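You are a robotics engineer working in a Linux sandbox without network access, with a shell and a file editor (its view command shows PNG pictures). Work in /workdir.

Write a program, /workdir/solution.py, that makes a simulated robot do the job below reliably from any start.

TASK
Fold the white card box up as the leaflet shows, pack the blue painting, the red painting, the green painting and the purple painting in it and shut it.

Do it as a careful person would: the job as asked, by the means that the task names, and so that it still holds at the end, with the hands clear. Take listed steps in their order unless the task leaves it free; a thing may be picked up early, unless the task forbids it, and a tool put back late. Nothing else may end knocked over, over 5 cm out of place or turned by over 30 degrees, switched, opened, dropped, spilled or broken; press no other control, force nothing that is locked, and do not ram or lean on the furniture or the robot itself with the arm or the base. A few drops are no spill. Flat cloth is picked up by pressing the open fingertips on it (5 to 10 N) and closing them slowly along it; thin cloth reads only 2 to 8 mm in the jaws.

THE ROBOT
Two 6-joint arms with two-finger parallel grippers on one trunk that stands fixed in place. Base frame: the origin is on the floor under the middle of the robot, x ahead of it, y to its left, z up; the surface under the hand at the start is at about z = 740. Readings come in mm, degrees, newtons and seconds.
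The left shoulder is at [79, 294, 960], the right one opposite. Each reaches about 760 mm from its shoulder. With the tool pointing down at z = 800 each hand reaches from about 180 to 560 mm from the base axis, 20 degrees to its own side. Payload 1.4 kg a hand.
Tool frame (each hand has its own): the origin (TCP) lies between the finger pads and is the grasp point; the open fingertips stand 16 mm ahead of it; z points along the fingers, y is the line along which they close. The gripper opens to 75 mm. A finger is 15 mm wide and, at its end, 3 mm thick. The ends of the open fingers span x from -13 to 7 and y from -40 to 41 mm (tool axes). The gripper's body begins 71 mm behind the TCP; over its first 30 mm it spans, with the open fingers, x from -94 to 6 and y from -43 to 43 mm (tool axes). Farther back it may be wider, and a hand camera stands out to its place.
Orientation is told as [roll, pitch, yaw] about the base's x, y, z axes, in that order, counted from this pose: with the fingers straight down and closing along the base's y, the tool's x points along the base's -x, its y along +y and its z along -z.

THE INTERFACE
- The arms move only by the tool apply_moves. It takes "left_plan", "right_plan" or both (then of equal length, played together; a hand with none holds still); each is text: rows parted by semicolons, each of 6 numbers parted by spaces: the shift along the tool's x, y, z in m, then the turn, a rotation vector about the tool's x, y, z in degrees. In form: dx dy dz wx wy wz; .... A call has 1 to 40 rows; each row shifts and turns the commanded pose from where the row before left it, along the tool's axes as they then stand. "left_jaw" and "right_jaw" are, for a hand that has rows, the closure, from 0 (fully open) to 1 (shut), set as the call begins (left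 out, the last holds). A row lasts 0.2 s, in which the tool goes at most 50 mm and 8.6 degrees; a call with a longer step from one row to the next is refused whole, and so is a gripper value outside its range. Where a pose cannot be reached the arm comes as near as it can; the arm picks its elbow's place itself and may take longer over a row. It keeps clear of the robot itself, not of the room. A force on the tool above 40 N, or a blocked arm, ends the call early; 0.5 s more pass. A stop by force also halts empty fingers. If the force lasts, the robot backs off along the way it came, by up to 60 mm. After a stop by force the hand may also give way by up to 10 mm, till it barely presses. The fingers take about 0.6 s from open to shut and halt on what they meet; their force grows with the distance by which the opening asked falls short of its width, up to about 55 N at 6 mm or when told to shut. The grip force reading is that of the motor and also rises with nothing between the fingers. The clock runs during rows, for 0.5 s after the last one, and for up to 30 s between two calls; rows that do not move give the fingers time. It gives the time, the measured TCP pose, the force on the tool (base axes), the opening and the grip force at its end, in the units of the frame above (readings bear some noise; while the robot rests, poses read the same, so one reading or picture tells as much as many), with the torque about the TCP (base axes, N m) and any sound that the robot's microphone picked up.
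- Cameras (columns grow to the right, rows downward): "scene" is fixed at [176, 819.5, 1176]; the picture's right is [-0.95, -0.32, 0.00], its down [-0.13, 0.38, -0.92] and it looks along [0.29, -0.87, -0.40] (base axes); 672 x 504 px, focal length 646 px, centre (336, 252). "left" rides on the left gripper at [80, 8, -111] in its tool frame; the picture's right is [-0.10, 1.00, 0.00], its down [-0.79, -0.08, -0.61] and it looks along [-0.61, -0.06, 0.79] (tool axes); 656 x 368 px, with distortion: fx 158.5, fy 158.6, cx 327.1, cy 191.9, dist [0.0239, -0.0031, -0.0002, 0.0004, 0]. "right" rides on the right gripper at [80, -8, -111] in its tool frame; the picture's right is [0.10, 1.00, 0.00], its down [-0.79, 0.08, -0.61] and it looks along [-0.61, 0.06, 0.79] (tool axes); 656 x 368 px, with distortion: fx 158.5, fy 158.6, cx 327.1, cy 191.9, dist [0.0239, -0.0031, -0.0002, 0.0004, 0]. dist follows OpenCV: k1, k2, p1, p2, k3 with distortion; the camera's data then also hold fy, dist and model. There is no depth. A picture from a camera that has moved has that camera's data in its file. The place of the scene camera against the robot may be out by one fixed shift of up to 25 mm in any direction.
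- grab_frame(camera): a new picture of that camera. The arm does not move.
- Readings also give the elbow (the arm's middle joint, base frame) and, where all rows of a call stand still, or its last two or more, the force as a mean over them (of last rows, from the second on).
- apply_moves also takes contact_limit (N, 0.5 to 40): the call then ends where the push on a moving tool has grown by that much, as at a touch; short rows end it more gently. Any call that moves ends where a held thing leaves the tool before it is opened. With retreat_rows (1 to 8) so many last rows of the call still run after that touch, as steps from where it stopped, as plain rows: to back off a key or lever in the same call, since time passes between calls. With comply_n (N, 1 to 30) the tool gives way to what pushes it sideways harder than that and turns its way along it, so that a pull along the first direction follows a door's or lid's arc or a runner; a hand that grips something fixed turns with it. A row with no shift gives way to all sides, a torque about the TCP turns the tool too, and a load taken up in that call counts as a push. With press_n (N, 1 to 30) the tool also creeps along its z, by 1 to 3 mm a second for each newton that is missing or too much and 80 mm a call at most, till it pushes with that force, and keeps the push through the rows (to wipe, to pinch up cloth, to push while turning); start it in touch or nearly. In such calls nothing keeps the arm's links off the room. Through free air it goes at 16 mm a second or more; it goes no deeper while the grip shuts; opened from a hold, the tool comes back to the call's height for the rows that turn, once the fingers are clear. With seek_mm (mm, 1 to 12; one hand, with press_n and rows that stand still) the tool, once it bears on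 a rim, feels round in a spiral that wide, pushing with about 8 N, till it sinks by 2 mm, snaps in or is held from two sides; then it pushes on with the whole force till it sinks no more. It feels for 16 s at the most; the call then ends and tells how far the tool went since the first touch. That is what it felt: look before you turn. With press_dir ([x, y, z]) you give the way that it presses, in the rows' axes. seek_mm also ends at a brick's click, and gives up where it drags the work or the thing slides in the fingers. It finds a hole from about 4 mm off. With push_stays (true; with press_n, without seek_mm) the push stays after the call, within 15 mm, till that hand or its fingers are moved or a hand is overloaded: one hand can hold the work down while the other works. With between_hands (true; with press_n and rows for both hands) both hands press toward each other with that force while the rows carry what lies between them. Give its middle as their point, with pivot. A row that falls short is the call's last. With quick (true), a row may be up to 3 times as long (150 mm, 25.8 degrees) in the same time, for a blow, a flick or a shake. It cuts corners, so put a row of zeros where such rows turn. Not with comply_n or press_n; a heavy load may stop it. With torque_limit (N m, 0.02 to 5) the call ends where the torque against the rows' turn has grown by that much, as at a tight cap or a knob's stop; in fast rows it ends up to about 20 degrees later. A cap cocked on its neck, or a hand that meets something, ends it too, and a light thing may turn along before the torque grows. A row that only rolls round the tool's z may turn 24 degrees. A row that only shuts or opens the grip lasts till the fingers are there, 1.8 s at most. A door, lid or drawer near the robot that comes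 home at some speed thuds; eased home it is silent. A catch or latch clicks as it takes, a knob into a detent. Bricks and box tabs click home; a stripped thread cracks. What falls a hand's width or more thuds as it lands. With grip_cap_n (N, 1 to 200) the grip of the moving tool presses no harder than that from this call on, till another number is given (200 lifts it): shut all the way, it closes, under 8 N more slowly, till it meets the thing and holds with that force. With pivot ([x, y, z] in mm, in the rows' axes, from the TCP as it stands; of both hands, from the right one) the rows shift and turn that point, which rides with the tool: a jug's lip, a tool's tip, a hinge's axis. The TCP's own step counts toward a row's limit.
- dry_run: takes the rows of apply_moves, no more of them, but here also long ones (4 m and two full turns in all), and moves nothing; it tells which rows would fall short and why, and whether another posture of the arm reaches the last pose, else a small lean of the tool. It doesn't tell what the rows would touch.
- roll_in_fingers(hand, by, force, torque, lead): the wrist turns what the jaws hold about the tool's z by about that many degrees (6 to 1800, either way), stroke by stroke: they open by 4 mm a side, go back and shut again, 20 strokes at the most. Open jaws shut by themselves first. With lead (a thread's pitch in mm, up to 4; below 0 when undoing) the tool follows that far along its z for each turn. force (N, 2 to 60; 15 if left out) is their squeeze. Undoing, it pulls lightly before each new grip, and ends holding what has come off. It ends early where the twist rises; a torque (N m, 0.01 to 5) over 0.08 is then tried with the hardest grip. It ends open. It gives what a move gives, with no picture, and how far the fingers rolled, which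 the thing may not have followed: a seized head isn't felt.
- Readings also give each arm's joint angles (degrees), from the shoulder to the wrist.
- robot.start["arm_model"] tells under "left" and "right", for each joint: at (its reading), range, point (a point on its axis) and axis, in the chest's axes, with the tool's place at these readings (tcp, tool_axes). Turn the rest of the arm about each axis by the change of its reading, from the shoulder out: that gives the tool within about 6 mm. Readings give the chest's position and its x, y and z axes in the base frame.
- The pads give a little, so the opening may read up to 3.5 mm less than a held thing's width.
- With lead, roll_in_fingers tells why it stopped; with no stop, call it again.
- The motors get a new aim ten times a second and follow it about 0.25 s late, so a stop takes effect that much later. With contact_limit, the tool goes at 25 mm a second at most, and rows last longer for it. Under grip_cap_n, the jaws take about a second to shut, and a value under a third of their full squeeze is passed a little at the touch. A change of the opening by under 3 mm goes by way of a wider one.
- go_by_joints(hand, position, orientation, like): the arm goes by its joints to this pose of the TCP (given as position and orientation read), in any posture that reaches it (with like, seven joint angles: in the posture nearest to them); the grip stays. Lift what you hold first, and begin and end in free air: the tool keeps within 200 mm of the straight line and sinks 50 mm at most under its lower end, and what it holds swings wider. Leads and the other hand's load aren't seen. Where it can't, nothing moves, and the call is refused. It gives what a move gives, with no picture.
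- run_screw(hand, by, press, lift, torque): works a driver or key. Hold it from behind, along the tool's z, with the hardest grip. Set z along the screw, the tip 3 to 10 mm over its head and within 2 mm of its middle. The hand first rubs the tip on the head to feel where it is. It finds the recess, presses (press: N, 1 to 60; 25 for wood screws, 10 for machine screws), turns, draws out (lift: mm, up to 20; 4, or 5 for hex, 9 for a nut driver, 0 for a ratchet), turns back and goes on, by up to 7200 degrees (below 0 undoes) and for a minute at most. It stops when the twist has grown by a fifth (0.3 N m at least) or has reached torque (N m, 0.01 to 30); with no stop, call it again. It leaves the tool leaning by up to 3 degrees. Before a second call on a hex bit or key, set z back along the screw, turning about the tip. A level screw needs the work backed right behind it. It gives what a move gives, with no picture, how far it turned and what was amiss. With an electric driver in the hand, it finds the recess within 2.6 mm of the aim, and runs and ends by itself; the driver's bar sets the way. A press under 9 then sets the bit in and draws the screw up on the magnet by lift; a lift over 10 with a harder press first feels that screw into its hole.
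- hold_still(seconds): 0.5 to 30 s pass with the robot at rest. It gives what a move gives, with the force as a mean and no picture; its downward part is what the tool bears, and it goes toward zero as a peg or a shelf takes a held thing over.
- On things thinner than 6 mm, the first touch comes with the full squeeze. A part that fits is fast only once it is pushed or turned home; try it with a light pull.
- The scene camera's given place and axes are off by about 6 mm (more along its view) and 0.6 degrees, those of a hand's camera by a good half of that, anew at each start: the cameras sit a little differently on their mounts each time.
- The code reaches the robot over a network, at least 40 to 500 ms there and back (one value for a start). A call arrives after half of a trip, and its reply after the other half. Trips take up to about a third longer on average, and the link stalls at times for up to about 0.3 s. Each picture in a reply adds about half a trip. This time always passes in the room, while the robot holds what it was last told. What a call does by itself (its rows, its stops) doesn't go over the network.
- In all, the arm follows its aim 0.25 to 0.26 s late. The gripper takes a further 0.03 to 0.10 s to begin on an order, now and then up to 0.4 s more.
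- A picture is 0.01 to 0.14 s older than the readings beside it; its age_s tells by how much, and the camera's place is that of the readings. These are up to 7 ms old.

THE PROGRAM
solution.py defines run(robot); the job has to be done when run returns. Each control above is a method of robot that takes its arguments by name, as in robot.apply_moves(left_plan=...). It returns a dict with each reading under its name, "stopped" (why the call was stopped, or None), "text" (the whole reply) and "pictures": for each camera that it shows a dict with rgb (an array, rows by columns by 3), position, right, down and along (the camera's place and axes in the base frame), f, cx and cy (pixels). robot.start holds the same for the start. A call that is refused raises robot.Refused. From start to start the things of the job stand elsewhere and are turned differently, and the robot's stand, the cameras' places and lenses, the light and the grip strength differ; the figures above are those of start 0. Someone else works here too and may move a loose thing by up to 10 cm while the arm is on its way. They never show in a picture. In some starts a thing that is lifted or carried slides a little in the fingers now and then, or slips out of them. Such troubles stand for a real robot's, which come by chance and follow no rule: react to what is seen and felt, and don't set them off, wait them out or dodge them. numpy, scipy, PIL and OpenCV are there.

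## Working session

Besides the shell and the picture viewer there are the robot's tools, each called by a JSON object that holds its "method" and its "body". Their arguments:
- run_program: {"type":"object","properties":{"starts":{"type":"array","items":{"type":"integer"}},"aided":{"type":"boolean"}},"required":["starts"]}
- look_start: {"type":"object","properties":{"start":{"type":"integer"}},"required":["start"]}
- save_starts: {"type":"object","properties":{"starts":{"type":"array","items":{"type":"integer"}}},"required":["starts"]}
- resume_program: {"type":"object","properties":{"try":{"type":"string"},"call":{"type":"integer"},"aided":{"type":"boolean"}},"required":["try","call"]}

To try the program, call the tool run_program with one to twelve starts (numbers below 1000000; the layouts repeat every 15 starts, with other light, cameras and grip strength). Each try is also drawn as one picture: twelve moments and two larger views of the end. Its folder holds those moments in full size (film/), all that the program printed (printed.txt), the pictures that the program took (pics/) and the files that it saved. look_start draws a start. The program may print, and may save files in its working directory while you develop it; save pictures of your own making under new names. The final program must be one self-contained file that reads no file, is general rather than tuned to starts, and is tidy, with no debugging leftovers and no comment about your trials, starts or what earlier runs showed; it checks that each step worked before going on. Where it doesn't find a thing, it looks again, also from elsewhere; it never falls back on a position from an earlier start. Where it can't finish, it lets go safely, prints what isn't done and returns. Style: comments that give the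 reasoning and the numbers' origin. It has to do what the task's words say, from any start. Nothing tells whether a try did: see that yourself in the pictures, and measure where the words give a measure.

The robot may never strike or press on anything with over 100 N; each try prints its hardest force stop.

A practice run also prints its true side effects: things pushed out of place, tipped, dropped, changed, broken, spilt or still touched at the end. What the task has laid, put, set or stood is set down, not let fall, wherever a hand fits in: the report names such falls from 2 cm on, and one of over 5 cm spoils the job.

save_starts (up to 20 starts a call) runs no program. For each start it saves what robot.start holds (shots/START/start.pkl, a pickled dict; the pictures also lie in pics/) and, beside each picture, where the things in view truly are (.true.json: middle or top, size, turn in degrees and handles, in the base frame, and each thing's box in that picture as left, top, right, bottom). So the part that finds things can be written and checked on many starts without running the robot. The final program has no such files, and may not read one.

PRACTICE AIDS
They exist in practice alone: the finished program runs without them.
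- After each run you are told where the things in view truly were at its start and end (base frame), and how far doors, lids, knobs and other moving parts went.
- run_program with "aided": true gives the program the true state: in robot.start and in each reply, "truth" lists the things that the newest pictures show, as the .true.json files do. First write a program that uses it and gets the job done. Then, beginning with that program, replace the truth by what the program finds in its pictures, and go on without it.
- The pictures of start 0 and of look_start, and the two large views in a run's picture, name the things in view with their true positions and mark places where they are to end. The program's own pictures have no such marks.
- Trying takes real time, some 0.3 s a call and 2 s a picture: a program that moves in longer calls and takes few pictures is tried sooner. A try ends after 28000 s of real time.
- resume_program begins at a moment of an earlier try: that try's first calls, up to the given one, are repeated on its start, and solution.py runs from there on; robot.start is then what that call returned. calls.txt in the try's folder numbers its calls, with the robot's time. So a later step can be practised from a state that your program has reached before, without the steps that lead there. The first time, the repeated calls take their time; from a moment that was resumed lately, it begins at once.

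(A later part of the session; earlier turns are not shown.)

```bash
cd /workdir/dev; cat p_core.py p_see.py
```

```text
import numpy as np
import cv2
from scipy.optimize import least_squares
from scipy.spatial.distance import cdist
from scipy.spatial.transform import Rotation as Ro

HANDS = ('left', 'right')
TABLE = 740.0
X, Y, Z = np.eye(3)


def rot(axis, deg):
    axis = np.asarray(axis, float)
    return cv2.Rodrigues(axis / np.linalg.norm(axis) * np.radians(deg))[0]


def rotvec(R):
    return np.degrees(Ro.from_matrix(R).as_rotvec())


def tf(R=None, p=None):
    T = np.eye(4)
    if R is not None:
        T[:3, :3] = R
    if p is not None:
        T[:3, 3] = p
    return T


def inv(T):
    return tf(T[:3, :3].T, -T[:3, :3].T @ T[:3, 3])


def ap(T, P):
    return np.asarray(P, float) @ T[:3, :3].T + T[:3, 3]


def about(axis, deg, point):
    R = rot(axis, deg)
    point = np.asarray(point, float)
    return tf(R, point - R @ point)


def shifted(T, d):
    return tf(T[:3, :3], T[:3, 3] + np.asarray(d, float))


def blend(A, B, t):
    w = Ro.from_matrix(A[:3, :3].T @ B[:3, :3]).as_rotvec()
    return tf(A[:3, :3] @ cv2.Rodrigues(w * t)[0], A[:3, 3] * (1 - t) + B[:3, 3] * t)


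def wrap(a):
    return (a + 180.0) % 360.0 - 180.0


DOWN = np.diag([-1.0, 1.0, -1.0])
SIGN = {'left': -1.0, 'right': 1.0}
HOME = np.array([[0.0, 0, 1], [0, 1, 0], [-1, 0, 0]])
LIMITS = np.array([[-148, 173], [-88, 118], [2, 175], [-88, 88], [2, 178], [-118, 118.0]])
UPPER, FORE, WRIST = 264.0, np.array([245.0, 60.0]), 74.0
TIP = 15.5
WRIST_TO_TIP = np.array([44.0, 0.0, 166.3 + TIP])


def arm_base(hand):
    return np.array([60.0, -300.0 * SIGN[hand], 960.0])


def link_frames(hand, q):
    """The frames of upper arm, forearm, the two wrist links and the fingertips, for six joint angles."""
    s = SIGN[hand]
    R1 = rot(Z, s * q[0])
    R2 = R1 @ rot(Y, q[1])
    R3 = R2 @ rot(Y, q[2] - 90)
    R4 = R3 @ rot(Y, q[3])
    R5 = R4 @ rot(Z, -s * (q[4] - 90))
    R = R5 @ rot(X, s * q[5]) @ HOME
    shoulder = arm_base(hand) + R1 @ [20, 0, 0]
    elbow = shoulder + R2 @ [0, 0, UPPER]
    fourth = elbow + R3 @ [FORE[0], 0, FORE[1]]
    wrist = fourth + R4 @ [WRIST, 0, 0]
    return np.array([tf(R2, shoulder), tf(R3, elbow), tf(R4, fourth), tf(R5, wrist), tf(R, wrist + R @ WRIST_TO_TIP)])


def forward(hand, q):
    """The fingertips' pose, and each joint's point and axis."""
    s, F = SIGN[hand], link_frames(hand, q)
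    across = F[0, :3, 1]
    return F[4], np.array([arm_base(hand), *F[[0, 1, 2, 3, 3], :3, 3]]), np.array([s * Z, across, across, across, -s * F[2, :3, 2], s * F[3, :3, 0]])


def inverse(hand, T):
    """Joint angles (elbow up) for a tool pose, and the least room (degrees) left to a joint's end."""
    s = SIGN[hand]
    w = T[:3, 3] - T[:3, :3] @ WRIST_TO_TIP - arm_base(hand)
    yaw = np.degrees(np.arctan2(w[1], w[0]))
    M = rot(Z, -yaw) @ T[:3, :3] @ HOME.T
    side = np.degrees(np.arcsin(np.clip(M[1, 0], -1, 1)))
    pitch = np.degrees(np.arctan2(-M[2, 0], M[0, 0]))
    if pitch < -90:
        pitch += 360
    roll = np.degrees(np.arctan2(-M[1, 2], M[1, 1]))
    r = np.hypot(w[0], w[1]) - 20 - WRIST * np.cos(np.radians(pitch))
    h = w[2] + WRIST * np.sin(np.radians(pitch))
    d, fore = np.hypot(r, h), np.hypot(*FORE)
    bend = np.degrees(np.arccos(np.clip((d * d - UPPER ** 2 - fore ** 2) / (2 * UPPER * fore), -1, 1)))
    lean = np.degrees(np.arctan2(r, h) - np.arctan2(fore * np.sin(np.radians(bend)), UPPER + fore * np.cos(np.radians(bend))))
    elbow = bend + np.degrees(np.arctan2(FORE[1], FORE[0]))
    q = np.array([s * yaw, lean, elbow, pitch - lean - elbow + 90, 90 - s * side, s * roll])
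    room = min((q - LIMITS[:, 0]).min(), (LIMITS[:, 1] - q).min(), bend - 15 - max(0, d - UPPER - fore))
    return q, room


def read_pose(reply, hand):
    R = Ro.from_euler('xyz', reply[hand + '_orientation'], degrees=True).as_matrix() @ DOWN
    return tf(R, reply[hand + '_position'] + TIP * R[:, 2])


def tool(p, yaw=0.0, pitch=0.0, roll=0.0):
    """pitch > 0: fingers point forward (away from the camera's side); roll > 0: fingers point to the left."""
    return tf(rot(Z, yaw) @ rot(Y, -pitch) @ rot(X, roll) @ DOWN, p)


# ---------------------------------------------------------------- the box

CARD = 3.0


def _panels():
    """name: (parent, point on the crease, axis that folds it up, outline, which outline edges are cut)."""
    def both(half, cuts):
        return half + [(-x, y) for x, y in half[::-1]], cuts
    table = {
        'floor': (None, None, None, *both([(91.5, -69), (91.5, 69)], '0000')),
        'front': ('floor', (0, -69), -X, *both([(93.2, -112.2), (93.2, -75), (91.5, -69)], '100010')),
        'top': ('front', (0, -112.2), -X, *both([(89, -118.7), (89, -112.2)], '0000')),
        'inner': ('top', (0, -118.7), -X, *both([(32, -160.3), (35, -163.2), (66.5, -163.2), (69, -160.3), (86, -160.3), (89, -118.7)], '010110110101')),
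        'back': ('floor', (0, 69), X, *both([(91.5, 69), (91.5, 112.3)], '1010')),
        'lid': ('back', (0, 112.3), X, *both([(87, 112.3), (87, 240)], '0000')),
        'flap': ('lid', (0, 240), X, *both([(82.5, 240), (70.6, 275.7)], '1110')),
    }
    right = {
        'side': ('floor', (91.5, 0), -Y, [(91.5, -65.7), (134.6, -65.7), (134.6, 65.7), (91.5, 65.7)], '0100'),
        'ear': ('side', (0, -65.7), -X, [(94.8, -122), (122.7, -122), (132.7, -101.7), (132.7, -65.7), (94.8, -65.7)], '11101'),
        'heel': ('side', (0, 65.7), X, [(94.8, 65.7), (132.7, 65.7), (132.7, 96.4), (122.7, 116.6), (94.8, 116.6)], '01111'),
        'wing': ('lid', (87, 0), -Y, [(87, 118.5), (94, 119.5), (98.5, 122.2), (110.4, 135.2), (122.2, 157), (122.2, 220.6), (87, 234.4)], '0011110'),
    }
    for name, (parent, point, axis, outline, cuts) in right.items():
        table[name + 'R'] = (parent + 'R' * (parent == 'side'), point, axis, outline, cuts)
        table[name + 'L'] = (parent + 'L' * (parent == 'side'), (-point[0], point[1]), axis * [1, -1, 1],
                             [(-x, y) for x, y in outline[::-1]], cuts[-2::-1] + cuts[-1])
    return table


PANELS = _panels()
NAMES = list(PANELS)
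CREASES = NAMES[1:]
SLOTS = [[(s * 50.3 - 18.3, -64.9), (s * 50.3 - 18.3, -60.3), (s * 50.3 + 18.3, -60.3), (s * 50.3 + 18.3, -64.9)] for s in (1, -1)]


def _edge_samples(step=5.0):
    rows = []
    loops = [(k, PANELS[n][3], PANELS[n][4]) for k, n in enumerate(NAMES)] + [(0, slot, '1111') for slot in SLOTS]
    for k, outline, cuts in loops:
        for a, b, cut in zip(np.array(outline, float), np.roll(outline, -1, 0), cuts):
            length = np.linalg.norm(b - a)
            if cut == '1':
                n = max(1, int((length - 4) / step))
                d = (b - a) / length
                rows += [(k, *(a + b) / 2 + d * step * (i - (n - 1) / 2), *d) for i in range(n)]
    rows = np.array(rows)
    return rows[:, 0].astype(int), rows[:, 1:3], rows[:, 3:5]


EDGE_PANEL, EDGE_POINT, EDGE_ALONG = _edge_samples()


def frames(angles):
    """For each panel the move that takes its flat coordinates to its folded place in the floor's frame."""
    out = {'floor': np.eye(4)}
    for name in CREASES:
        parent, point, axis = PANELS[name][:3]
        out[name] = out[parent] @ about(axis, angles.get(name, 0.0), [*point, CARD / 2])
    return out


def inside(outline, P):
    """Which of the points P (n x 2) lie in the polygon."""
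    a = np.array(outline, float)[:, None]
    b = np.roll(a, -1, 0)
    crosses = (a[..., 1] > P[:, 1]) != (b[..., 1] > P[:, 1])
    x = a[..., 0] + (P[:, 1] - a[..., 1]) * (b[..., 0] - a[..., 0]) / (b[..., 1] - a[..., 1] + 1e-9)
    return (crosses & (P[:, 0] < x)).sum(0) % 2 == 1


# ---------------------------------------------------------------- pictures

class View:
    """One picture with its lens and the best known pose of its camera."""

    def __init__(self, picture):
        self.rgb = np.asarray(picture['rgb'])
        axes = np.array([picture['right'], picture['down'], picture['along']], float).T
        self.given = tf(Ro.from_matrix(axes).as_matrix(), picture['position'])
        self.pose = self.given
        self.f = np.array([picture['f'], picture.get('fy', picture['f'])], float)
        self.centre = np.array([picture['cx'], picture['cy']], float)
        self.dist = np.array(picture.get('dist', np.zeros(5)), float)
        self.blue = cv2.GaussianBlur(self.rgb[..., 2].astype(np.float32), (0, 0), 0.6)
        self.level = float(np.percentile(self.blue, 97))
        black = (self.rgb.max(2) < max(45, 0.3 * self.level)).astype(np.uint8)
        self.black = cv2.dilate(cv2.morphologyEx(black, cv2.MORPH_OPEN, np.ones((9, 9), np.uint8)), np.ones((5, 5), np.uint8))

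    def pixels(self, Pc):
        z = np.maximum(Pc[..., 2], 1e-3)
        x, y = np.clip(Pc[..., 0] / z, -4, 4), np.clip(Pc[..., 1] / z, -4, 4)
        k1, k2, p1, p2, k3 = self.dist
        r = np.minimum(x * x + y * y, 7.0)
        g = 1 + r * (k1 + r * (k2 + r * k3))
        return np.stack([x * g + 2 * p1 * x * y + p2 * (r + 2 * x * x), y * g + p1 * (r + 2 * y * y) + 2 * p2 * x * y], -1) * self.f + self.centre

    def project(self, P):
        return self.pixels(ap(inv(self.pose), P))

    def rays(self, uv):
        K = np.array([[self.f[0], 0, self.centre[0]], [0, self.f[1], self.centre[1]], [0, 0, 1]])
        xy = cv2.undistortPoints(np.asarray(uv, float).reshape(-1, 1, 2), K, self.dist).reshape(-1, 2)
        return np.c_[xy, np.ones(len(xy))]

    def sample(self, image, uv, outside=np.nan):
        uv = uv.astype(np.float32)
        return cv2.remap(image, uv[..., 0], uv[..., 1], cv2.INTER_LINEAR, borderMode=cv2.BORDER_CONSTANT, borderValue=(outside,) * 3)


def edge_points(C, angles, which=None):
    """Samples on the cut edges, each on the face that looks at the camera C (in the floor's frame)."""
    F = np.array(list(frames(angles).values()))
    if which is None:
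        eye = np.einsum('kji,kj->ki', F[:, :3, :3], C[:3, 3] - F[:, :3, 3])
        which = (np.arange(len(EDGE_PANEL)), np.where(eye[EDGE_PANEL, 2] > CARD / 2, CARD, 0.0))
    index, face = which
    G = F[EDGE_PANEL[index]]
    return np.einsum('kij,kj->ki', G[:, :3, :3], np.c_[EDGE_POINT[index], face]) + G[:, :3, 3], G, which


def visible_edges(view, C, angles, only=None):
    """Pixel, outward normal in the picture and identity of every edge sample that no other panel hides."""
    P, G, (index, face) = edge_points(C, angles)
    eye, to_camera = C[:3, 3], inv(C)
    Pc = ap(to_camera, P)
    sight = (eye - P) / np.linalg.norm(eye - P, axis=1)[:, None]
    ok = (Pc[:, 2] > 20) & (np.hypot(Pc[:, 0], Pc[:, 1]) < 2.5 * Pc[:, 2]) & (np.abs((sight * G[:, :3, 2]).sum(1)) > 0.1)
    if only is not None:
        ok &= np.isin(EDGE_PANEL, [NAMES.index(n) for n in only])
    for k, (name, F) in enumerate(frames(angles).items()):
        e, Q = ap(inv(F), eye), ap(inv(F), P)
        for level in (0.0, CARD):
            t = (level - Q[:, 2]) / (e[2] - Q[:, 2] + 1e-9)
            test = np.flatnonzero(ok & (t > 1e-3) & (t < 1) & (EDGE_PANEL != k))
            if len(test):
                ok[test] &= ~inside(PANELS[name][3], (Q[test] + t[test, None] * (e - Q[test]))[:, :2])
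    P, G, index, face = P[ok], G[ok], index[ok], face[ok]
    along = np.einsum('kij,kj->ki', G[:, :3, :2], EDGE_ALONG[index])
    out = np.einsum('kij,kj->ki', G[:, :3, :2], EDGE_ALONG[index][:, ::-1] * [1, -1])
    uv = view.pixels(ap(to_camera, P))
    tangent = view.pixels(ap(to_camera, P + 0.1 * along)) - uv
    normal = tangent[:, ::-1] * [1, -1] / (np.linalg.norm(tangent, axis=1)[:, None] + 1e-12)
    normal *= np.sign(((view.pixels(ap(to_camera, P + 0.1 * out)) - uv) * normal).sum(1))[:, None]
    free = view.sample(view.black, uv[None], 1)[0] == 0 if len(uv) else np.zeros(0, bool)
    return uv[free], normal[free], (index[free], face[free])


def edge_steps(view, uv, normal, reach):
    """The fall in brightness across each sample, at half-pixel offsets out to `reach`."""
    s = np.arange(-reach - 1, reach + 1.01, 0.5)
    points = uv[:, None] + s[None, :, None] * normal[:, None]
    v = view.sample(view.blue, points)
    v[view.sample(view.black, points, 1) > 0] = np.nan
    return s[2:-2], np.nan_to_num((v[:, :-4] - v[:, 4:]) / (v[:, :-4] + 0.25 * view.level))


def nudge(C, x):
    """The pose turned about its own origin by x[:3] degrees and shifted by x[3:6] mm."""
    return tf(cv2.Rodrigues(np.radians(x[:3]))[0] @ C[:3, :3], C[:3, 3] + x[3:6])


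def fit_edges(view, C, angles, spread, loose=None, reaches=(8, 5, 3, 2, 2)):
    """Refines the camera's pose C in the floor's frame, and the creases named in `loose`.

    `spread` is the 6 x 6 covariance of C's error; `loose` gives each free crease's spread in degrees.
    Returns pose, angles, the share of samples that found their edge, and the covariance of all.
    """
    loose = loose or {}
    x = np.zeros(6 + len(loose))
    prior = np.diag(np.r_[np.zeros(6), [1 / s ** 2 for s in loose.values()]])
    prior[:6, :6] = np.linalg.inv(spread)

    def state(x):
        return nudge(C, x), {**angles, **{n: angles.get(n, 0.0) + d for n, d in zip(loose, x[6:])}}
    H, hits = prior, np.zeros(0, bool)
    index = np.zeros(0, int)
    for reach in reaches:
        uv, normal, (index, face) = visible_edges(view, *state(x))
        hits = np.zeros(len(index), bool)
        if len(uv) < 8:
            break
        s, step = edge_steps(view, uv, normal, reach)
        k = np.clip((np.minimum(step, 0.35) * (1 - 0.5 * (s / reach) ** 2) + 0.2 * step).argmax(1), 1, len(s) - 2)
        i = np.arange(len(k))
        k = np.clip(k + np.sign(step[i, k + 1] - step[i, k - 1]).astype(int) * (np.maximum(step[i, k + 1], step[i, k - 1]) > step[i, k]), 1, len(s) - 2)
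        a, b, c = step[i, k - 1], step[i, k], step[i, k + 1]
        found = uv + (s[k] + 0.25 * np.clip((a - c) / (a - 2 * b + c - 1e-9), -2, 2))[:, None] * normal
        ok = b > 0.08
        if ok.sum() < 8:
            break
        which = (index[ok], face[ok])

        def miss(x):
            pose, now = state(x)
            return ((view.pixels(ap(inv(pose), edge_points(pose, now, which)[0])) - found[ok]) * normal[ok]).sum(1)
        r = miss(x)
        J = np.array([(miss(x + 0.01 * e) - r) / 0.01 for e in np.eye(len(x))]).T
        dx = np.zeros(len(x))
        for _ in range(6):
            w = 1 / (1 + ((r + J @ dx) / (reach / 4)) ** 2) ** 2 / 0.6 ** 2
            H = J.T @ (J * w[:, None]) + prior
            dx = -np.linalg.solve(H, J.T @ (w * r) + prior @ x)
        x = x + dx
        hits[ok] = np.abs(r + J @ dx) < 1.0
    support = {n: (int(hits[EDGE_PANEL[index] == k].sum()), int((EDGE_PANEL[index] == k).sum())) for k, n in enumerate(NAMES)}
    return (*state(x), support, np.linalg.inv(H))


def fingertips(view, mount):
    """The pixel of each open finger's point, found as the apex of its dark outline against the card."""
    tips = []
    for guess in view.pixels(ap(inv(mount), TIP_MARKS)):
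        u, v = np.meshgrid(np.arange(-13, 13, 0.125), np.arange(-13, 16, 0.125))
        patch = view.sample(view.blue, np.stack([u, v], -1) + guess)
        dark, light = np.percentile(patch, [4, 70])
        if light - dark < 0.3 * view.level:
            return None
        count, labels, stats, _ = cv2.connectedComponentsWithStats((patch < dark + 0.45 * (light - dark)).astype(np.uint8))
        rows, cols = np.nonzero(labels == 1 + stats[1:, cv2.CC_STAT_AREA].argmax())
        top = rows < rows.min() + 12
        if rows.min() == 0 or np.ptp(cols[top]) > 48:
            return None
        tips.append(guess + [u[0, 0] + cols[top].mean() / 8, v[0, 0] + rows.min() / 8])
    return np.array(tips)


TIP_MARKS = np.array([[6.0, -39.2, -2.1], [6.0, 39.2, -2.1]])


def from_above(view, middle, half, scale, height):
    """The picture laid on a level plane: rows run along the base's x, columns along its y."""
    t = np.arange(-half, half + 1e-6, scale)
    P = np.stack(np.broadcast_arrays(middle[0] + t[:, None], middle[1] + t[None], height), -1)
    Pc = ap(inv(view.pose), P)
    uv = view.pixels(Pc)
    seen = (Pc[..., 2] > 0.37 * np.hypot(Pc[..., 0], Pc[..., 1])) & (view.sample(view.black, uv, 1) == 0)
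    return view.sample(view.rgb, uv, 0).astype(np.float32), seen, P


def match_blank(view, middle, span, yaws, scale=4.0):
    """The flat blank's best place near `middle`, by its white against the bench, and a score up to 1."""
    reach = 320
    rgb, seen, _ = from_above(view, middle, span + reach, scale, TABLE + CARD)
    white = np.clip((rgb[..., 2] / (rgb[..., 0] + 1) - 0.74) / 0.08, -1, 1)
    white[(rgb.min(2) < 0.7 * rgb.max(2)) | (rgb[..., 2] < 0.4 * view.level)] = -1
    white = (white * seen).astype(np.float32)
    best = (-1.0, None)
    for yaw in yaws:
        R = rot(Z, yaw)[:2, :2]
        shape = np.zeros((int(2 * reach / scale) + 1,) * 2, np.uint8)
        for panel in PANELS.values():
            cv2.fillPoly(shape, [np.round((np.array(panel[3]) @ R.T + reach)[:, ::-1] / scale * 16).astype(np.int32)], 1, shift=4)
        band = np.ones((int(48 / scale) + 1,) * 2, np.uint8)
        template = 2.0 * shape - cv2.dilate(shape, band) - 0.6 * cv2.erode(shape, band)
        scores = cv2.matchTemplate(white, template.astype(np.float32), cv2.TM_CCORR) / np.abs(template).sum()
        _, score, _, (col, row) = cv2.minMaxLoc(scores)
        if score > best[0]:
            best = (score, tf(rot(Z, yaw), [middle[0] - span + row * scale, middle[1] - span + col * scale, TABLE]))
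    return best


def share(support, names=None):
    hit, count = np.sum([support[n] for n in names or support], 0)
    return hit / (count + 1e-9), hit


def yaw_of(B):
    return np.degrees(np.arctan2(B[1, 0], B[0, 0]))
```

```bash
cd /workdir/dev; cat p_arm.py p_cal.py p_dev.py
```

```text
# ---------------------------------------------------------------- the arms

STIFFNESS = np.array([80, 80, 80, 10, 10, 10]) * np.pi / 180
DEAD_BAND = np.array([0.28, 0.68, 0.55, 0.38, 0.4, 0.38])
BACKLASH = np.array([0.125, 0.03, 0.02, 0.03, 0.04, 0.03])
SAG = np.array([0, 0.04, 0.1, 0.4, 0.5, 0.5])
PLAY = np.array([0, 0, 0, 0.06, 0.06, 0.06])


class Trouble(Exception):
    """A step of the job did not work."""


class Stopped(Trouble):
    """The controller ended a move early."""


def jacobian(hand, q):
    T, points, axes = forward(hand, q)
    return np.vstack([np.cross(axes, T[:3, 3] - points).T * np.pi / 180, axes.T])


def weight_torque(hand, q):
    T, P, A = forward(hand, q)
    masses = np.array([0, 1.5, 1.0, 0.45, 0.4, 0.8])
    centres = np.array([P[0], (P[1] + P[2]) / 2, (P[2] + P[3]) / 2, (P[3] + P[4]) / 2, P[4], ap(T, [-35, 0, -105])])
    lever = np.cumsum((masses[:, None] * centres)[::-1], 0)[::-1] - np.cumsum(masses[::-1])[::-1, None] * P
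    return -9.81e-3 * (A[:, 0] * lever[:, 1] - A[:, 1] * lever[:, 0])


class Arm:
    """What is known of one arm: its calibration, what it was told and where it has got to."""

    def __init__(self, hand, start):
        self.hand = hand
        self.errors = np.zeros(12)
        self.local = np.eye(4)
        self.told = read_pose(start, hand)
        self.mount = inv(self.told) @ View(start['pictures'][hand]).given
        self.band, self.bias, self.trim = DEAD_BAND.copy(), np.zeros(6), np.zeros(6)
        self.way, self.slack, self.push = np.zeros(6), np.zeros(6), np.zeros(6)
        self.q = inverse(hand, self.told)[0]
        self.read(start)
        self.aim, self.sure = self.q.copy(), True

    def read(self, reply):
        q = inverse(self.hand, read_pose(reply, self.hand))[0]
        self.slack = np.clip(self.slack + (q - self.q) / 0.25, -1, 1)
        self.q = q
        self.force = np.array(reply[self.hand + '_wrist_force'], float)
        self.torque = np.array(reply[self.hand + '_torque'], float)
        self.width = reply[self.hand + '_gripper_width']

    def halt(self, moved):
        """After a stop the controller may aim at the measured pose; the force reading tells whether it does."""
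        lag = inverse(self.hand, self.told)[0] - self.q
        felt = self.effort(self.q, -np.r_[self.force, 1000 * self.torque]) / STIFFNESS
        if moved or np.linalg.norm((lag - felt) * STIFFNESS) > np.linalg.norm(felt * STIFFNESS) + 1:
            self.told, self.aim = forward(self.hand, self.q + felt * (np.linalg.norm(self.force) > 6))[0], self.q.copy()
            self.push, self.trim = np.zeros(6), np.zeros(6)
        self.sure = False

    def effort(self, q, push):
        """The joint torques that make the fingertips exert a force (N) and a moment (N mm)."""
        J = jacobian(self.hand, q)
        return J[:3].T @ push[:3] * (0.18 / np.pi) + J[3:].T @ push[3:] / 1000

    def give(self, q, slack, effort):
        torque = weight_torque(self.hand, q) - effort
        return SAG * torque + PLAY * np.tanh(torque / 0.1) - BACKLASH * slack

    def stand(self, errors):
        base = tf(None, arm_base(self.hand))
        return nudge(base, errors[6:]) @ inv(base)

    def model(self, links, errors):
        return self.stand(errors) @ forward(self.hand, links + errors[:6])[0]

    @property
    def links(self):
        lag = inverse(self.hand, self.told)[0] - self.q - self.bias
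        return self.q + self.give(self.q, self.slack, STIFFNESS * (lag - np.clip(lag, -self.band, self.band)))

    @property
    def pose(self):
        return self.local @ self.model(self.links, self.errors)

    @property
    def goal(self):
        return self.local @ self.model(self.aim + self.give(self.aim, self.way, self.effort(self.aim, self.push)), self.errors)

    def joints(self, G, push=np.zeros(6)):
        """The joint readings at which the fingertips truly are at G, and the room left to the joints' ends."""
        q, room = inverse(self.hand, inv(self.local @ self.stand(self.errors)) @ G)
        q = q - self.errors[:6]
        q = q - self.give(q, self.way, self.effort(q, push))
        return q, min(room, (q - LIMITS[:, 0]).min(), (LIMITS[:, 1] - q).min())

    def room(self, G):
        """Degrees to spare at G; 3 mm from the trunk count as one."""
        q, room = self.joints(G)
        return min(room, trunk_room(self.hand, q) / 3 - 3)

    def order(self, q, push):
        """The pose to command so that the joints come to rest at q while the fingertips exert `push`."""
        free = q + self.effort(q, push) / STIFFNESS
        self.way = np.clip(self.way + (free - self.aim - self.effort(self.aim, self.push) / STIFFNESS) / 0.12, -1, 1)
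        self.aim, self.push = q, push
        q = np.clip(free + self.band * self.way + self.bias + self.trim, LIMITS[:, 0] + 1.5, LIMITS[:, 1] - 1.5)
        q[2] = max(q[2], 24.0)
        return forward(self.hand, q)[0]

    def learn(self):
        """After a long free move, what is left of the error tunes the friction and weight terms."""
        error = np.clip(self.aim - self.q + self.trim, -0.6, 0.6)
        self.band = np.clip(self.band + 0.12 * error * self.way, 0.6 * DEAD_BAND, 1.6 * DEAD_BAND)
        self.bias = np.clip(self.bias + 0.2 * error, -0.8, 0.8)


def row(A, B):
    D = inv(A @ tf(None, -TIP * Z)) @ B @ tf(None, -TIP * Z)
    return D[:3, 3], rotvec(D[:3, :3])


# Balls (link, x, y, z, radius) that cover an arm with the margin that its controller keeps, as dry_run tells it.
BALLS = np.array([(0, 0, 0, 264, 50), (0, 0, 0, 204, 52), (1, 16, 0, 60, 80), (1, 120, 0, 60, 28), (1, 175, 0, 60, 30), (1, 229, 0, 62, 45),
                  (1, 252, 0, 62, 45), (2, 22, 0, 0, 42), (2, 84, 0, 46, 25), (2, 55, 0, 71, 30), (3, -10, 0, 5, 29), (3, 5, 0, 72, 30),
                  (4, -45, 0, -164, 30), (4, -45, 0, -110, 40), (4, 82, 0, -128, 26), (4, 43, 0, -140, 12), (4, -45, 0, -60, 25)]
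                 + [(4, x, side * y, z, r) for side in (1, -1) for x, y, z, r in ((3, 55, -76, 10), (-45, 52, -80, 13), (-85, 53, -76, 12), (-15, 36, -20, 15))], float)


def balls(hand, q):
    F = link_frames(hand, q)[BALLS[:, 0].astype(int)]
    return np.einsum('kij,kj->ki', F[:, :3, :3], BALLS[:, 1:4]) + F[:, :3, 3]


def apart(joints):
    """The least room between the two arms at these joint angles."""
    return (cdist(*(balls(hand, joints[hand]) for hand in HANDS)) - BALLS[:, 4] - BALLS[:, 4:]).min()


def trunk_room(hand, q):
    """The room between an arm and the robot's pedestal, which is guarded out to x = 160, |y| = 250, z = 870."""
    P = balls(hand, q)
    beyond = np.c_[P[:, 0], np.abs(P[:, 1]), P[:, 2]] - [160, 250, 870]
    return (np.linalg.norm(np.maximum(beyond, 0), axis=1) + np.minimum(beyond.max(1), 0) - BALLS[:, 4]).min()


class Rig:
    """Both arms, moved in true poses of the point between their fingertips."""

    def __init__(self, robot):
        self.robot = robot
        self.arms = {hand: Arm(hand, robot.start) for hand in HANDS}
        self.heard = ''

    def __getitem__(self, hand):
        return self.arms[hand]

    def play(self, plans, jaws=None, **options):
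        """Runs lists of (joint angles, push), one for each row."""
        count = max(len(plan) for plan in plans.values())
        orders = {h: [self[h].told] + [self[h].order(*plan[min(i, len(plan) - 1)]) for i in range(count)] for h, plan in plans.items()}
        steps = []
        for i in range(count):
            n = int(np.ceil(max(max(np.linalg.norm(d) / 48, np.linalg.norm(w) / 8.3, 1e-6) for d, w in (row(*o[i:i + 2]) for o in orders.values()))))
            steps += [{h: blend(o[i], o[i + 1], (k + 1) / n) for h, o in orders.items()} for k in range(n)]
        for first in range(0, len(steps), 40):
            call = dict(options)
            for hand in plans:
                poses = [self[hand].told] + [step[hand] for step in steps[first:first + 40]]
                call[hand + '_plan'] = ';'.join('%.6f %.6f %.6f %.4f %.4f %.4f' % (*d / 1000, *w) for d, w in map(row, poses, poses[1:]))
                self[hand].told = poses[-1]
                if jaws and hand in jaws:
                    call[hand + '_jaw'] = float(np.clip(1 - jaws[hand] / 75.0, 0, 1))
            reply = self.robot.apply_moves(**call)
            self.heard += reply['text']
            for arm in self.arms.values():
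                arm.read(reply)
            note(self, plans, reply)
            if reply['stopped'] or 'out of reach' in reply['text']:
                for hand, arm in self.arms.items():
                    arm.halt(hand in plans)
                raise Stopped(reply['stopped'] or 'a place is out of reach')

    def move(self, paths, jaws=None, mm=10.0, deg=5.0, rest=0, **options):
        """Straight lines through each hand's waypoints: poses, or pairs of a pose and the push there."""
        paths = {h: [(w[0], np.r_[w[1], 0, 0, 0][:6]) if isinstance(w, tuple) else (w, np.zeros(6)) for w in (p if isinstance(p, list) else [p])] for h, p in paths.items()}
        plans = {h: [] for h in paths}
        here = {h: (self[h].goal, self[h].push) for h in paths}
        for i in range(max(len(p) for p in paths.values())):
            there = {h: p[min(i, len(p) - 1)] for h, p in paths.items()}
            n = int(np.ceil(max(max(np.linalg.norm(there[h][0][:3, 3] - here[h][0][:3, 3]) / mm, 1e-6,
                                    np.linalg.norm(rotvec(here[h][0][:3, :3].T @ there[h][0][:3, :3])) / deg,
                                    np.linalg.norm(there[h][1][:3] - here[h][1][:3]) / 2.5) for h in paths)))
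            for h in paths:
                for t in np.arange(1, n + 1) / n:
                    push = here[h][1] * (1 - t) + there[h][1] * t
                    q, room = self[h].joints(blend(here[h][0], there[h][0], t), push)
                    check(h, q, room)
                    if room < -4:
                        raise Trouble('a place is out of the %s arm\'s reach' % h)
                    plans[h].append((q, push))
            here = there
        self.play({h: plan + plan[-1:] * rest for h, plan in plans.items()}, jaws, **options)

    def travel(self, goals, jaws=None, over=TABLE + 75):
        """Flies the hands together, in turn, or with one of them parked first: whichever keeps them apart."""
        def gap(stages):
            at, least = {h: self[h].goal for h in HANDS}, np.inf
            for stage in stages:
                ends = [{h: self[h].joints(shifted(T, Z * max(0.0, over - T[2, 3])))[0] for h, T in poses.items()} for poses in (at, {**at, **stage})]
                least = min([least] + [apart({h: ends[0][h] * (1 - t) + ends[1][h] * t for h in HANDS}) + 25 * abs(2 * t - 1) ** 3 for t in np.linspace(0, 1, 13)])
                at.update(stage)
            return least
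        final = {**{h: self[h].goal for h in HANDS}, **goals}
        ways = [[goals]] + [[{h: goals[h]} for h in order if h in goals] for order in (HANDS, HANDS[::-1])]
        ways += [[{a: PARK[a]}, {b: final[b]}, {a: final[a]}] for a, b in (HANDS, HANDS[::-1])]
        for stage in max(ways, key=lambda stages: min(gap(stages), 30) - len(stages)):
            self.fly(stage, {h: w for h, w in (jaws or {}).items() if h in stage}, over)

    def fly(self, goals, jaws=None, over=None):
        """Through free air by the joints; with `over`, by way of that height above both ends."""
        legs = {}
        for hand, G in goals.items():
            arm = self[hand]
            arm.trim = np.zeros(6)
            ends = [arm.goal, G]
            if over:
                ends[1:1] = [shifted(T, Z * max(0.0, over - T[2, 3])) for T in ends]
            legs[hand] = [arm.aim] + [arm.joints(T)[0] for T in ends[1:]]
            check(hand, *arm.joints(G))
            if arm.joints(G)[1] < -4:
                raise Trouble('a place is out of the %s arm\'s reach' % hand)
        plans = {hand: [] for hand in goals}
        for i in range(3 if over else 1):
            n = int(np.ceil(max(np.max(np.abs(leg[i + 1] - leg[i]) / [4, 4, 5, 7, 7, 8]) for leg in legs.values()))) + 1
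            for hand, leg in legs.items():
                ease = [1 - (1 - t) ** 1.4 if i == (2 if over else 0) else t for t in np.arange(1, n + 1) / n]
                plans[hand] += [(leg[i] + (leg[i + 1] - leg[i]) * t, np.zeros(6)) for t in ease]
        self.play(plans, jaws)
        for hand in goals:
            arm = self[hand]
            if not getattr(arm, 'sure', True):
                turn = Ro.from_matrix(arm.told[:3, :3] @ DOWN).as_euler('xyz', degrees=True)
                arm.read(self.robot.go_by_joints(hand=hand, position=ap(arm.told, -TIP * Z).tolist(), orientation=turn.tolist()))
                arm.sure = True
                say('resync', hand, inverse(hand, arm.told)[0] - arm.q)
            arm.learn()

    def settle(self, *hands, within=1.0, tries=4):
        """Works off the error that friction has left, in free air."""
        for _ in range(tries):
            off = [h for h in hands if np.linalg.norm(self[h].pose[:3, 3] - self[h].goal[:3, 3]) > within]
            if not off:
                break
            for hand in off:
                arm = self[hand]
                error = arm.aim - arm.q
                wrong = np.abs(error) * np.linalg.norm(jacobian(hand, arm.q)[:3], axis=0) > 0.45 * within
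                turned = wrong & (error * arm.way < 0)
                arm.trim = np.clip(arm.trim + np.where(turned, -0.25 * arm.band * np.sign(error), 0.8 * error * wrong), -1.5, 1.5)
                arm.way = np.where(wrong, np.sign(error), arm.way)
            self.play({h: [(self[h].aim, self[h].push)] for h in off})

    def look(self, camera):
        view = View(self.robot.grab_frame(camera=camera)['pictures'][camera])
        if camera in HANDS:
            view.pose = self[camera].pose @ self[camera].mount
        shot(self, camera, view)
        return view


# ---------------------------------------------------------------- calibration

def find_blank(views):
    """The flat blank's rough place from whichever of these pictures shows it best."""
    best = (0.0, None)
    for view in views:
        score, B = match_blank(view, (450, 0), 260, np.arange(0, 360, 6), scale=8.0)
        score, B = match_blank(view, B[:2, 3], 16, yaw_of(B) + np.arange(-6, 6.1, 1.5))
        C, _, support, _ = fit_edges(view, inv(B) @ view.pose, {}, np.diag([2, 2, 2, 12, 12, 12.0]) ** 2, reaches=(10, 7, 4, 2))
        fraction, hits = share(support)
        if fraction > 0.6 and hits * fraction > best[0]:
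            best = (hits * fraction, level_pose(view.pose, C))
    return best[1]


def level_pose(camera, C):
    """The pose on the bench of a frame in which the camera stands at C."""
    R = rot(Z, yaw_of(camera @ inv(C)))
    return tf(R, [*(camera[:3, 3] - R @ C[:3, 3])[:2], TABLE])


def solve_arms(rig, B, sightings):
    """Both arms' errors and the blank's place, from each hand's poses as seen against the blank."""
    spread = np.tile([1.0, 1.0, 1.0, 3, 3, 3, 0.4, 0.4, 0.4, 8, 8, 4], 2)

    def place(x):
        return nudge(B, np.array([0, 0, x[24], x[25], x[26], 0]))

    def misses(x):
        out = [x[:24] / spread, x[24:] / 100]
        for hand, links, seen in sightings:
            k = 12 * HANDS.index(hand)
            T, S = rig[hand].model(links, x[k:k + 12]), place(x) @ seen
            out += [(T[:3, 3] - S[:3, 3]) / 0.6, rotvec(T[:3, :3] @ S[:3, :3].T) / 0.15]
        return np.concatenate(out)
    start = np.r_[rig['left'].errors, rig['right'].errors, 0, 0, 0]
    x = least_squares(misses, start, max_nfev=6).x
    fit = least_squares(misses, x, loss='soft_l1', f_scale=2.0, max_nfev=6)
    rig['left'].errors, rig['right'].errors = fit.x[:12], fit.x[12:24]
    return place(fit.x), np.abs(fit.fun[27:]).reshape(-1, 6).max(1)


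def calibrate(rig, B):
    """Each hand looks at the flat blank from several postures; returns the blank's place."""
    sightings = []
    for hand in HANDS:
        arm, s = rig[hand], SIGN[hand]
        rig.fly({h: PARK[h] for h in HANDS if h != hand}, {h: 75 for h in HANDS})
        middle = ap(B, [0, 10, 0])
        heading = np.degrees(np.arctan2(*(middle - arm_base(hand))[1::-1]))
        marks, seen = [], []
        for k, (ahead, aside, height, turn, pitch, roll) in enumerate(SURVEY):
            R = rot(Z, heading)
            G = nearest_reachable(arm, tf(R @ tool([0, 0, 0], s * turn, pitch, s * roll)[:3, :3], middle + R @ [ahead, s * aside, height]))
            rig.fly({hand: G})
            view = rig.look(hand)
            marks.append(fingertips(view, arm.mount))
            guess = B
            if k == 0:
                guess = match_blank(view, B[:2, 3], 60, yaw_of(B) + np.arange(-12, 12.1, 2))[1]
            C, _, support, _ = fit_edges(view, inv(guess) @ view.pose, {}, np.diag([3, 3, 3, 10, 10, 10.0]) ** 2, reaches=(16, 12, 8, 5, 3, 2, 2))
            say('survey', hand, k, share(support), marks[-1] is not None)
            if share(support)[0] > 0.7 and share(support)[1] > 50:
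                seen.append((arm.links, C))
                B = solve_arms(rig, B, sightings + [(hand, links, C @ inv(arm.mount)) for links, C in seen])[0]
        marks = [m for m in marks if m is not None]
        if len(marks) < 2 or len(seen) < 4:
            raise Trouble('the blank was not seen well enough')
        rays = view.rays(np.median(marks, 0)) @ arm.mount[:3, :3].T
        across = [np.eye(3) - np.outer(r, r) / (r @ r) for r in rays]
        arm.mount[:3, 3] = np.linalg.solve(sum(across), sum(A @ mark for A, mark in zip(across, TIP_MARKS)))
        sightings += [(hand, links, C @ inv(arm.mount)) for links, C in seen]
        B, misses = solve_arms(rig, B, sightings)
        say('cal', hand, arm.errors, arm.mount[:3, 3], misses, B[:3, 3], yaw_of(B), arm.band, arm.bias)
    return B


def nearest_reachable(arm, G, room=5.0):
    """G, drawn toward the arm and leant outward until the joints have room."""
    out = (G[:3, 3] - arm_base(arm.hand)) * [1, 1, 0]
    out /= np.linalg.norm(out)
    for k in range(25):
        T = shifted(about(np.cross(out, Z), 2.0 * k, G[:3, 3]) @ G, -2.0 * k * out)
        if arm.joints(T)[1] >= room:
            break
    return T


PARK = {hand: tool([300, -330 * SIGN[hand], 900], 20 * SIGN[hand]) for hand in HANDS}
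SURVEY = [(-20, 0, 140, 0, 0, 0), (10, -70, 70, -70, 0, 0), (-40, -90, 60, -20, -5, 25), (-50, 0, 60, 0, -15, 0),
          (-10, 90, 60, 30, 0, -25), (10, 40, 70, 75, 5, 0), (50, 0, 80, 0, 22, 0)]

import pickle, os
np.set_printoptions(precision=1, suppress=True, linewidth=250)
LOG = open('log.txt', 'w')
DEV = {'n': 0, 'truth': {}, 'calls': 0, 'tag': '', 'quiet': False}
def say(*a):
    import re
    print(re.sub(r'\[ +', '[', re.sub(r' +', ' ', ' '.join(str(round(x, 2) if isinstance(x, float) else x) for x in a))), file=LOG, flush=True)
class Spy:
    def __init__(s, robot):
        s.r = robot; s.start = robot.start; s.Refused = robot.Refused; s.keep(robot.start)
    def keep(s, r):
        for t in r.get('truth', []) or []: DEV['truth'][t['name'].replace('white card box ', '')] = t
        DEV['fresh'] = [t['name'].replace('white card box ', '') for t in r.get('truth', []) or []]
        if 'left_position' in r: DEV['last'] = {k: v for k, v in r.items() if k not in ('pictures', 'truth')}
    def __getattr__(s, k):
        def f(**kw):
            r = getattr(s.r, k)(**kw); DEV['calls'] += 1; s.keep(r)
            if k == 'grab_frame': DEV['pic'] = r['pictures'][kw['camera']]
            return r
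        return f
TRUE_NAME = {'front wall': 'front', 'wall top': 'top', 'inner wall': 'inner', 'back wall': 'back', 'lid': 'lid', 'lid flap': 'flap'}
for _s, _t in (('left', 'L'), ('right', 'R')):
    TRUE_NAME.update({_s + ' side': 'side' + _t, _s + ' front ear': 'ear' + _t, _s + ' back ear': 'heel' + _t, _s + ' lid wing': 'wing' + _t})
def true_angles():
    return {TRUE_NAME[k]: t['now'] for k, t in DEV['truth'].items() if 'now' in t and k in TRUE_NAME}
def true_box():
    b = DEV['truth']['white card box']; return tf(rot(Z, b['yaw']), [*b['centre'][:2], TABLE])
def moved(k, v):
    seen = DEV.setdefault('shown', {})
    if abs(seen.get(k, 0) - v) < 0.9: return False
    seen[k] = v; return True
def changed(text):
    b = DEV['truth']['white card box']; v = np.r_[b['centre'], b['yaw'], b['tilt']]
    if np.abs(v - DEV.get('boxv', 0)).max() < 1.9: return ''
    DEV['boxv'] = v; return text
def truth_line():
    if 'white card box' not in DEV['truth']: return ''
    b = DEV['truth']['white card box']; fresh = [TRUE_NAME.get(k) for k in DEV['fresh']]
    return ' '.join('%s%s=%.1f' % (k, '' if k in fresh else '?', v) for k, v in true_angles().items() if moved(k, v)) + changed(' box(%.0f %.0f %.0f y%.0f t%.0f)' % (*b['centre'], b['yaw'], b['tilt']))
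def note(rig, plans, reply):
    save_state(rig, DEV['calls'])
    extra = [l for l in reply['text'].split('\n') if not l.startswith(('stops so far', 'time_s', 'left_', 'right_', 'left joints', 'right joints', 'chest'))]
    if not DEV['quiet']:
        Bi = inv(DEV['job'].B if 'job' in DEV and DEV['job'].B is not None else DEV.get('B', np.eye(4)))
        R = Bi[:3, :3]; r0 = lambda v: np.round(v).astype(int); line = truth_line()
        if line.strip() or not DEV.get('brief'):
            say('#%d' % DEV['calls'], DEV['tag'], *['%s%s e%s F%s w%.0f' % (h[0], r0(ap(Bi, rig[h].pose[:3, 3])), r0(R @ (rig[h].pose[:3, 3] - rig[h].goal[:3, 3])), r0(R @ rig[h].force), rig[h].width) for h in plans if not (DEV.get('job') and DEV['job'].held and DEV['job'].held[0] == h and len(plans) > 1)], line)
    if extra: say('   TEXT #%d' % DEV['calls'], str(extra)[:200])
def check(hand, q, room):
    if room < 0 and DEV.get('warned') != DEV['calls']:
        DEV['warned'] = DEV['calls']; say('   REACH', hand, q, room)
def shot(rig, camera, view):
    job = DEV.get('job'); save_state(rig, DEV['calls'])
    pickle.dump(dict(pic=DEV['pic'], cam=camera, pose=view.pose, tag=DEV['tag'], truth=dict(DEV['truth']), ang=true_angles(), fresh=[TRUE_NAME.get(k) for k in DEV['fresh']],
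                     B=job.B if job else DEV.get('B'), est=dict(job.angles) if job else None, tips={h: rig[h].pose for h in HANDS}, widths={h: rig[h].width for h in HANDS}), open('snap_%03d.pkl' % DEV['calls'], 'wb'))
    line = truth_line()
    if not DEV['quiet'] and (line.strip() or not DEV.get('brief')): say('#%d look' % DEV['calls'], camera, line)
def save_state(rig, name):
    os.makedirs('st', exist_ok=True); job = DEV.get('job')
    pickle.dump(dict(arms={h: rig[h].__dict__ for h in HANDS}, truth=DEV['truth'], calls=DEV['calls'], B=DEV.get('B'), job={k: v for k, v in job.__dict__.items() if k not in ('rig', 'robot')} if job else None), open('st/%s.pkl' % name, 'wb'))
def load_state(robot, run, call):
    import glob
    d = pickle.load(open(glob.glob('/workdir/runs/%03d_*/st/%d.pkl' % (run, call))[0], 'rb')); rig = Rig.__new__(Rig); rig.robot = robot; rig.heard = ''; rig.arms = {}
    for h in HANDS:
        rig.arms[h] = Arm.__new__(Arm); rig.arms[h].__dict__.update(d['arms'][h]); rig.arms[h].push = np.r_[rig.arms[h].push, 0, 0, 0][:6]
    DEV['truth'] = {**d['truth'], **DEV['truth']}; DEV['calls'] = d['calls']
    return rig, d
def clearance(rig, qs):
    cmd = {h: q + rig[h].effort(q, p) / STIFFNESS for h, (q, p) in qs.items()}; qs = {h: v[0] for h, v in qs.items()}
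    cam = min(ap(forward(h, qs[h])[0], [(105, 0, -108), (-94, 43, -71), (-94, -43, -71)])[:, 2].min() for h in HANDS) - TABLE
    return min(apart(qs), apart(cmd)), cam, min(trunk_room(h, Q[h]) for h in HANDS for Q in (qs, cmd)), min((np.minimum(Q[h] - LIMITS[:, 0], LIMITS[:, 1] - Q[h])).min() for h in HANDS for Q in (qs, cmd)), min(Q[h][2] - 28.8 for h in HANDS for Q in (qs, cmd))
_play = Rig.play
def play(self, plans, jaws=None, **o):
    n = max(len(p) for p in plans.values())
    g = np.min([clearance(self, {h: plans[h][min(i, len(plans[h]) - 1)] if h in plans else (self[h].aim, self[h].push) for h in HANDS}) for i in list(range(0, n, 2)) + [n - 1]], 0)
    M = DEV.setdefault('min', {}); M[DEV['tag']] = np.minimum(g, M.get(DEV['tag'], 999))
    if g[0] < 12 or g[1] < 12 or g[2] < 10: say('   CLOSE hands %.0f body-table %.0f trunk %.0f' % tuple(g[:3]), DEV['tag'])
    return _play(self, plans, jaws, **o)
Rig.play = play
def true_painting(job, colour):
    t = DEV['truth'][colour + ' painting']
    return job.true0 @ tf(rot(Z, t['yaw']), [*t['centre'][:2], t['foot_top_z'][0]])
def pose(x, y, yaw, z=0):
    return tf(rot(Z, yaw), [x, y, TABLE + z])
def upd(job, **fake):
    B, old = job.B, job.angles; truth_update(job)
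    if DEV.get('mock'): job.B, job.angles = B, {**old, **fake}
def look(job):
    job.rig.look('scene')
def truth_update(job):
    look(job); job.angles = {k: v for k, v in true_angles().items()}
    if 'true0' not in job.__dict__: job.true0 = job.B @ inv(true_box())
    job.B = job.true0 @ true_box()
def resume(robot, run, call):
    robot = Spy(robot); rig, d = load_state(robot, run, call); job = DEV['job'] = Job(rig, d['B'])
    job.__dict__.update(d['job'] or {})
    return rig, job
```

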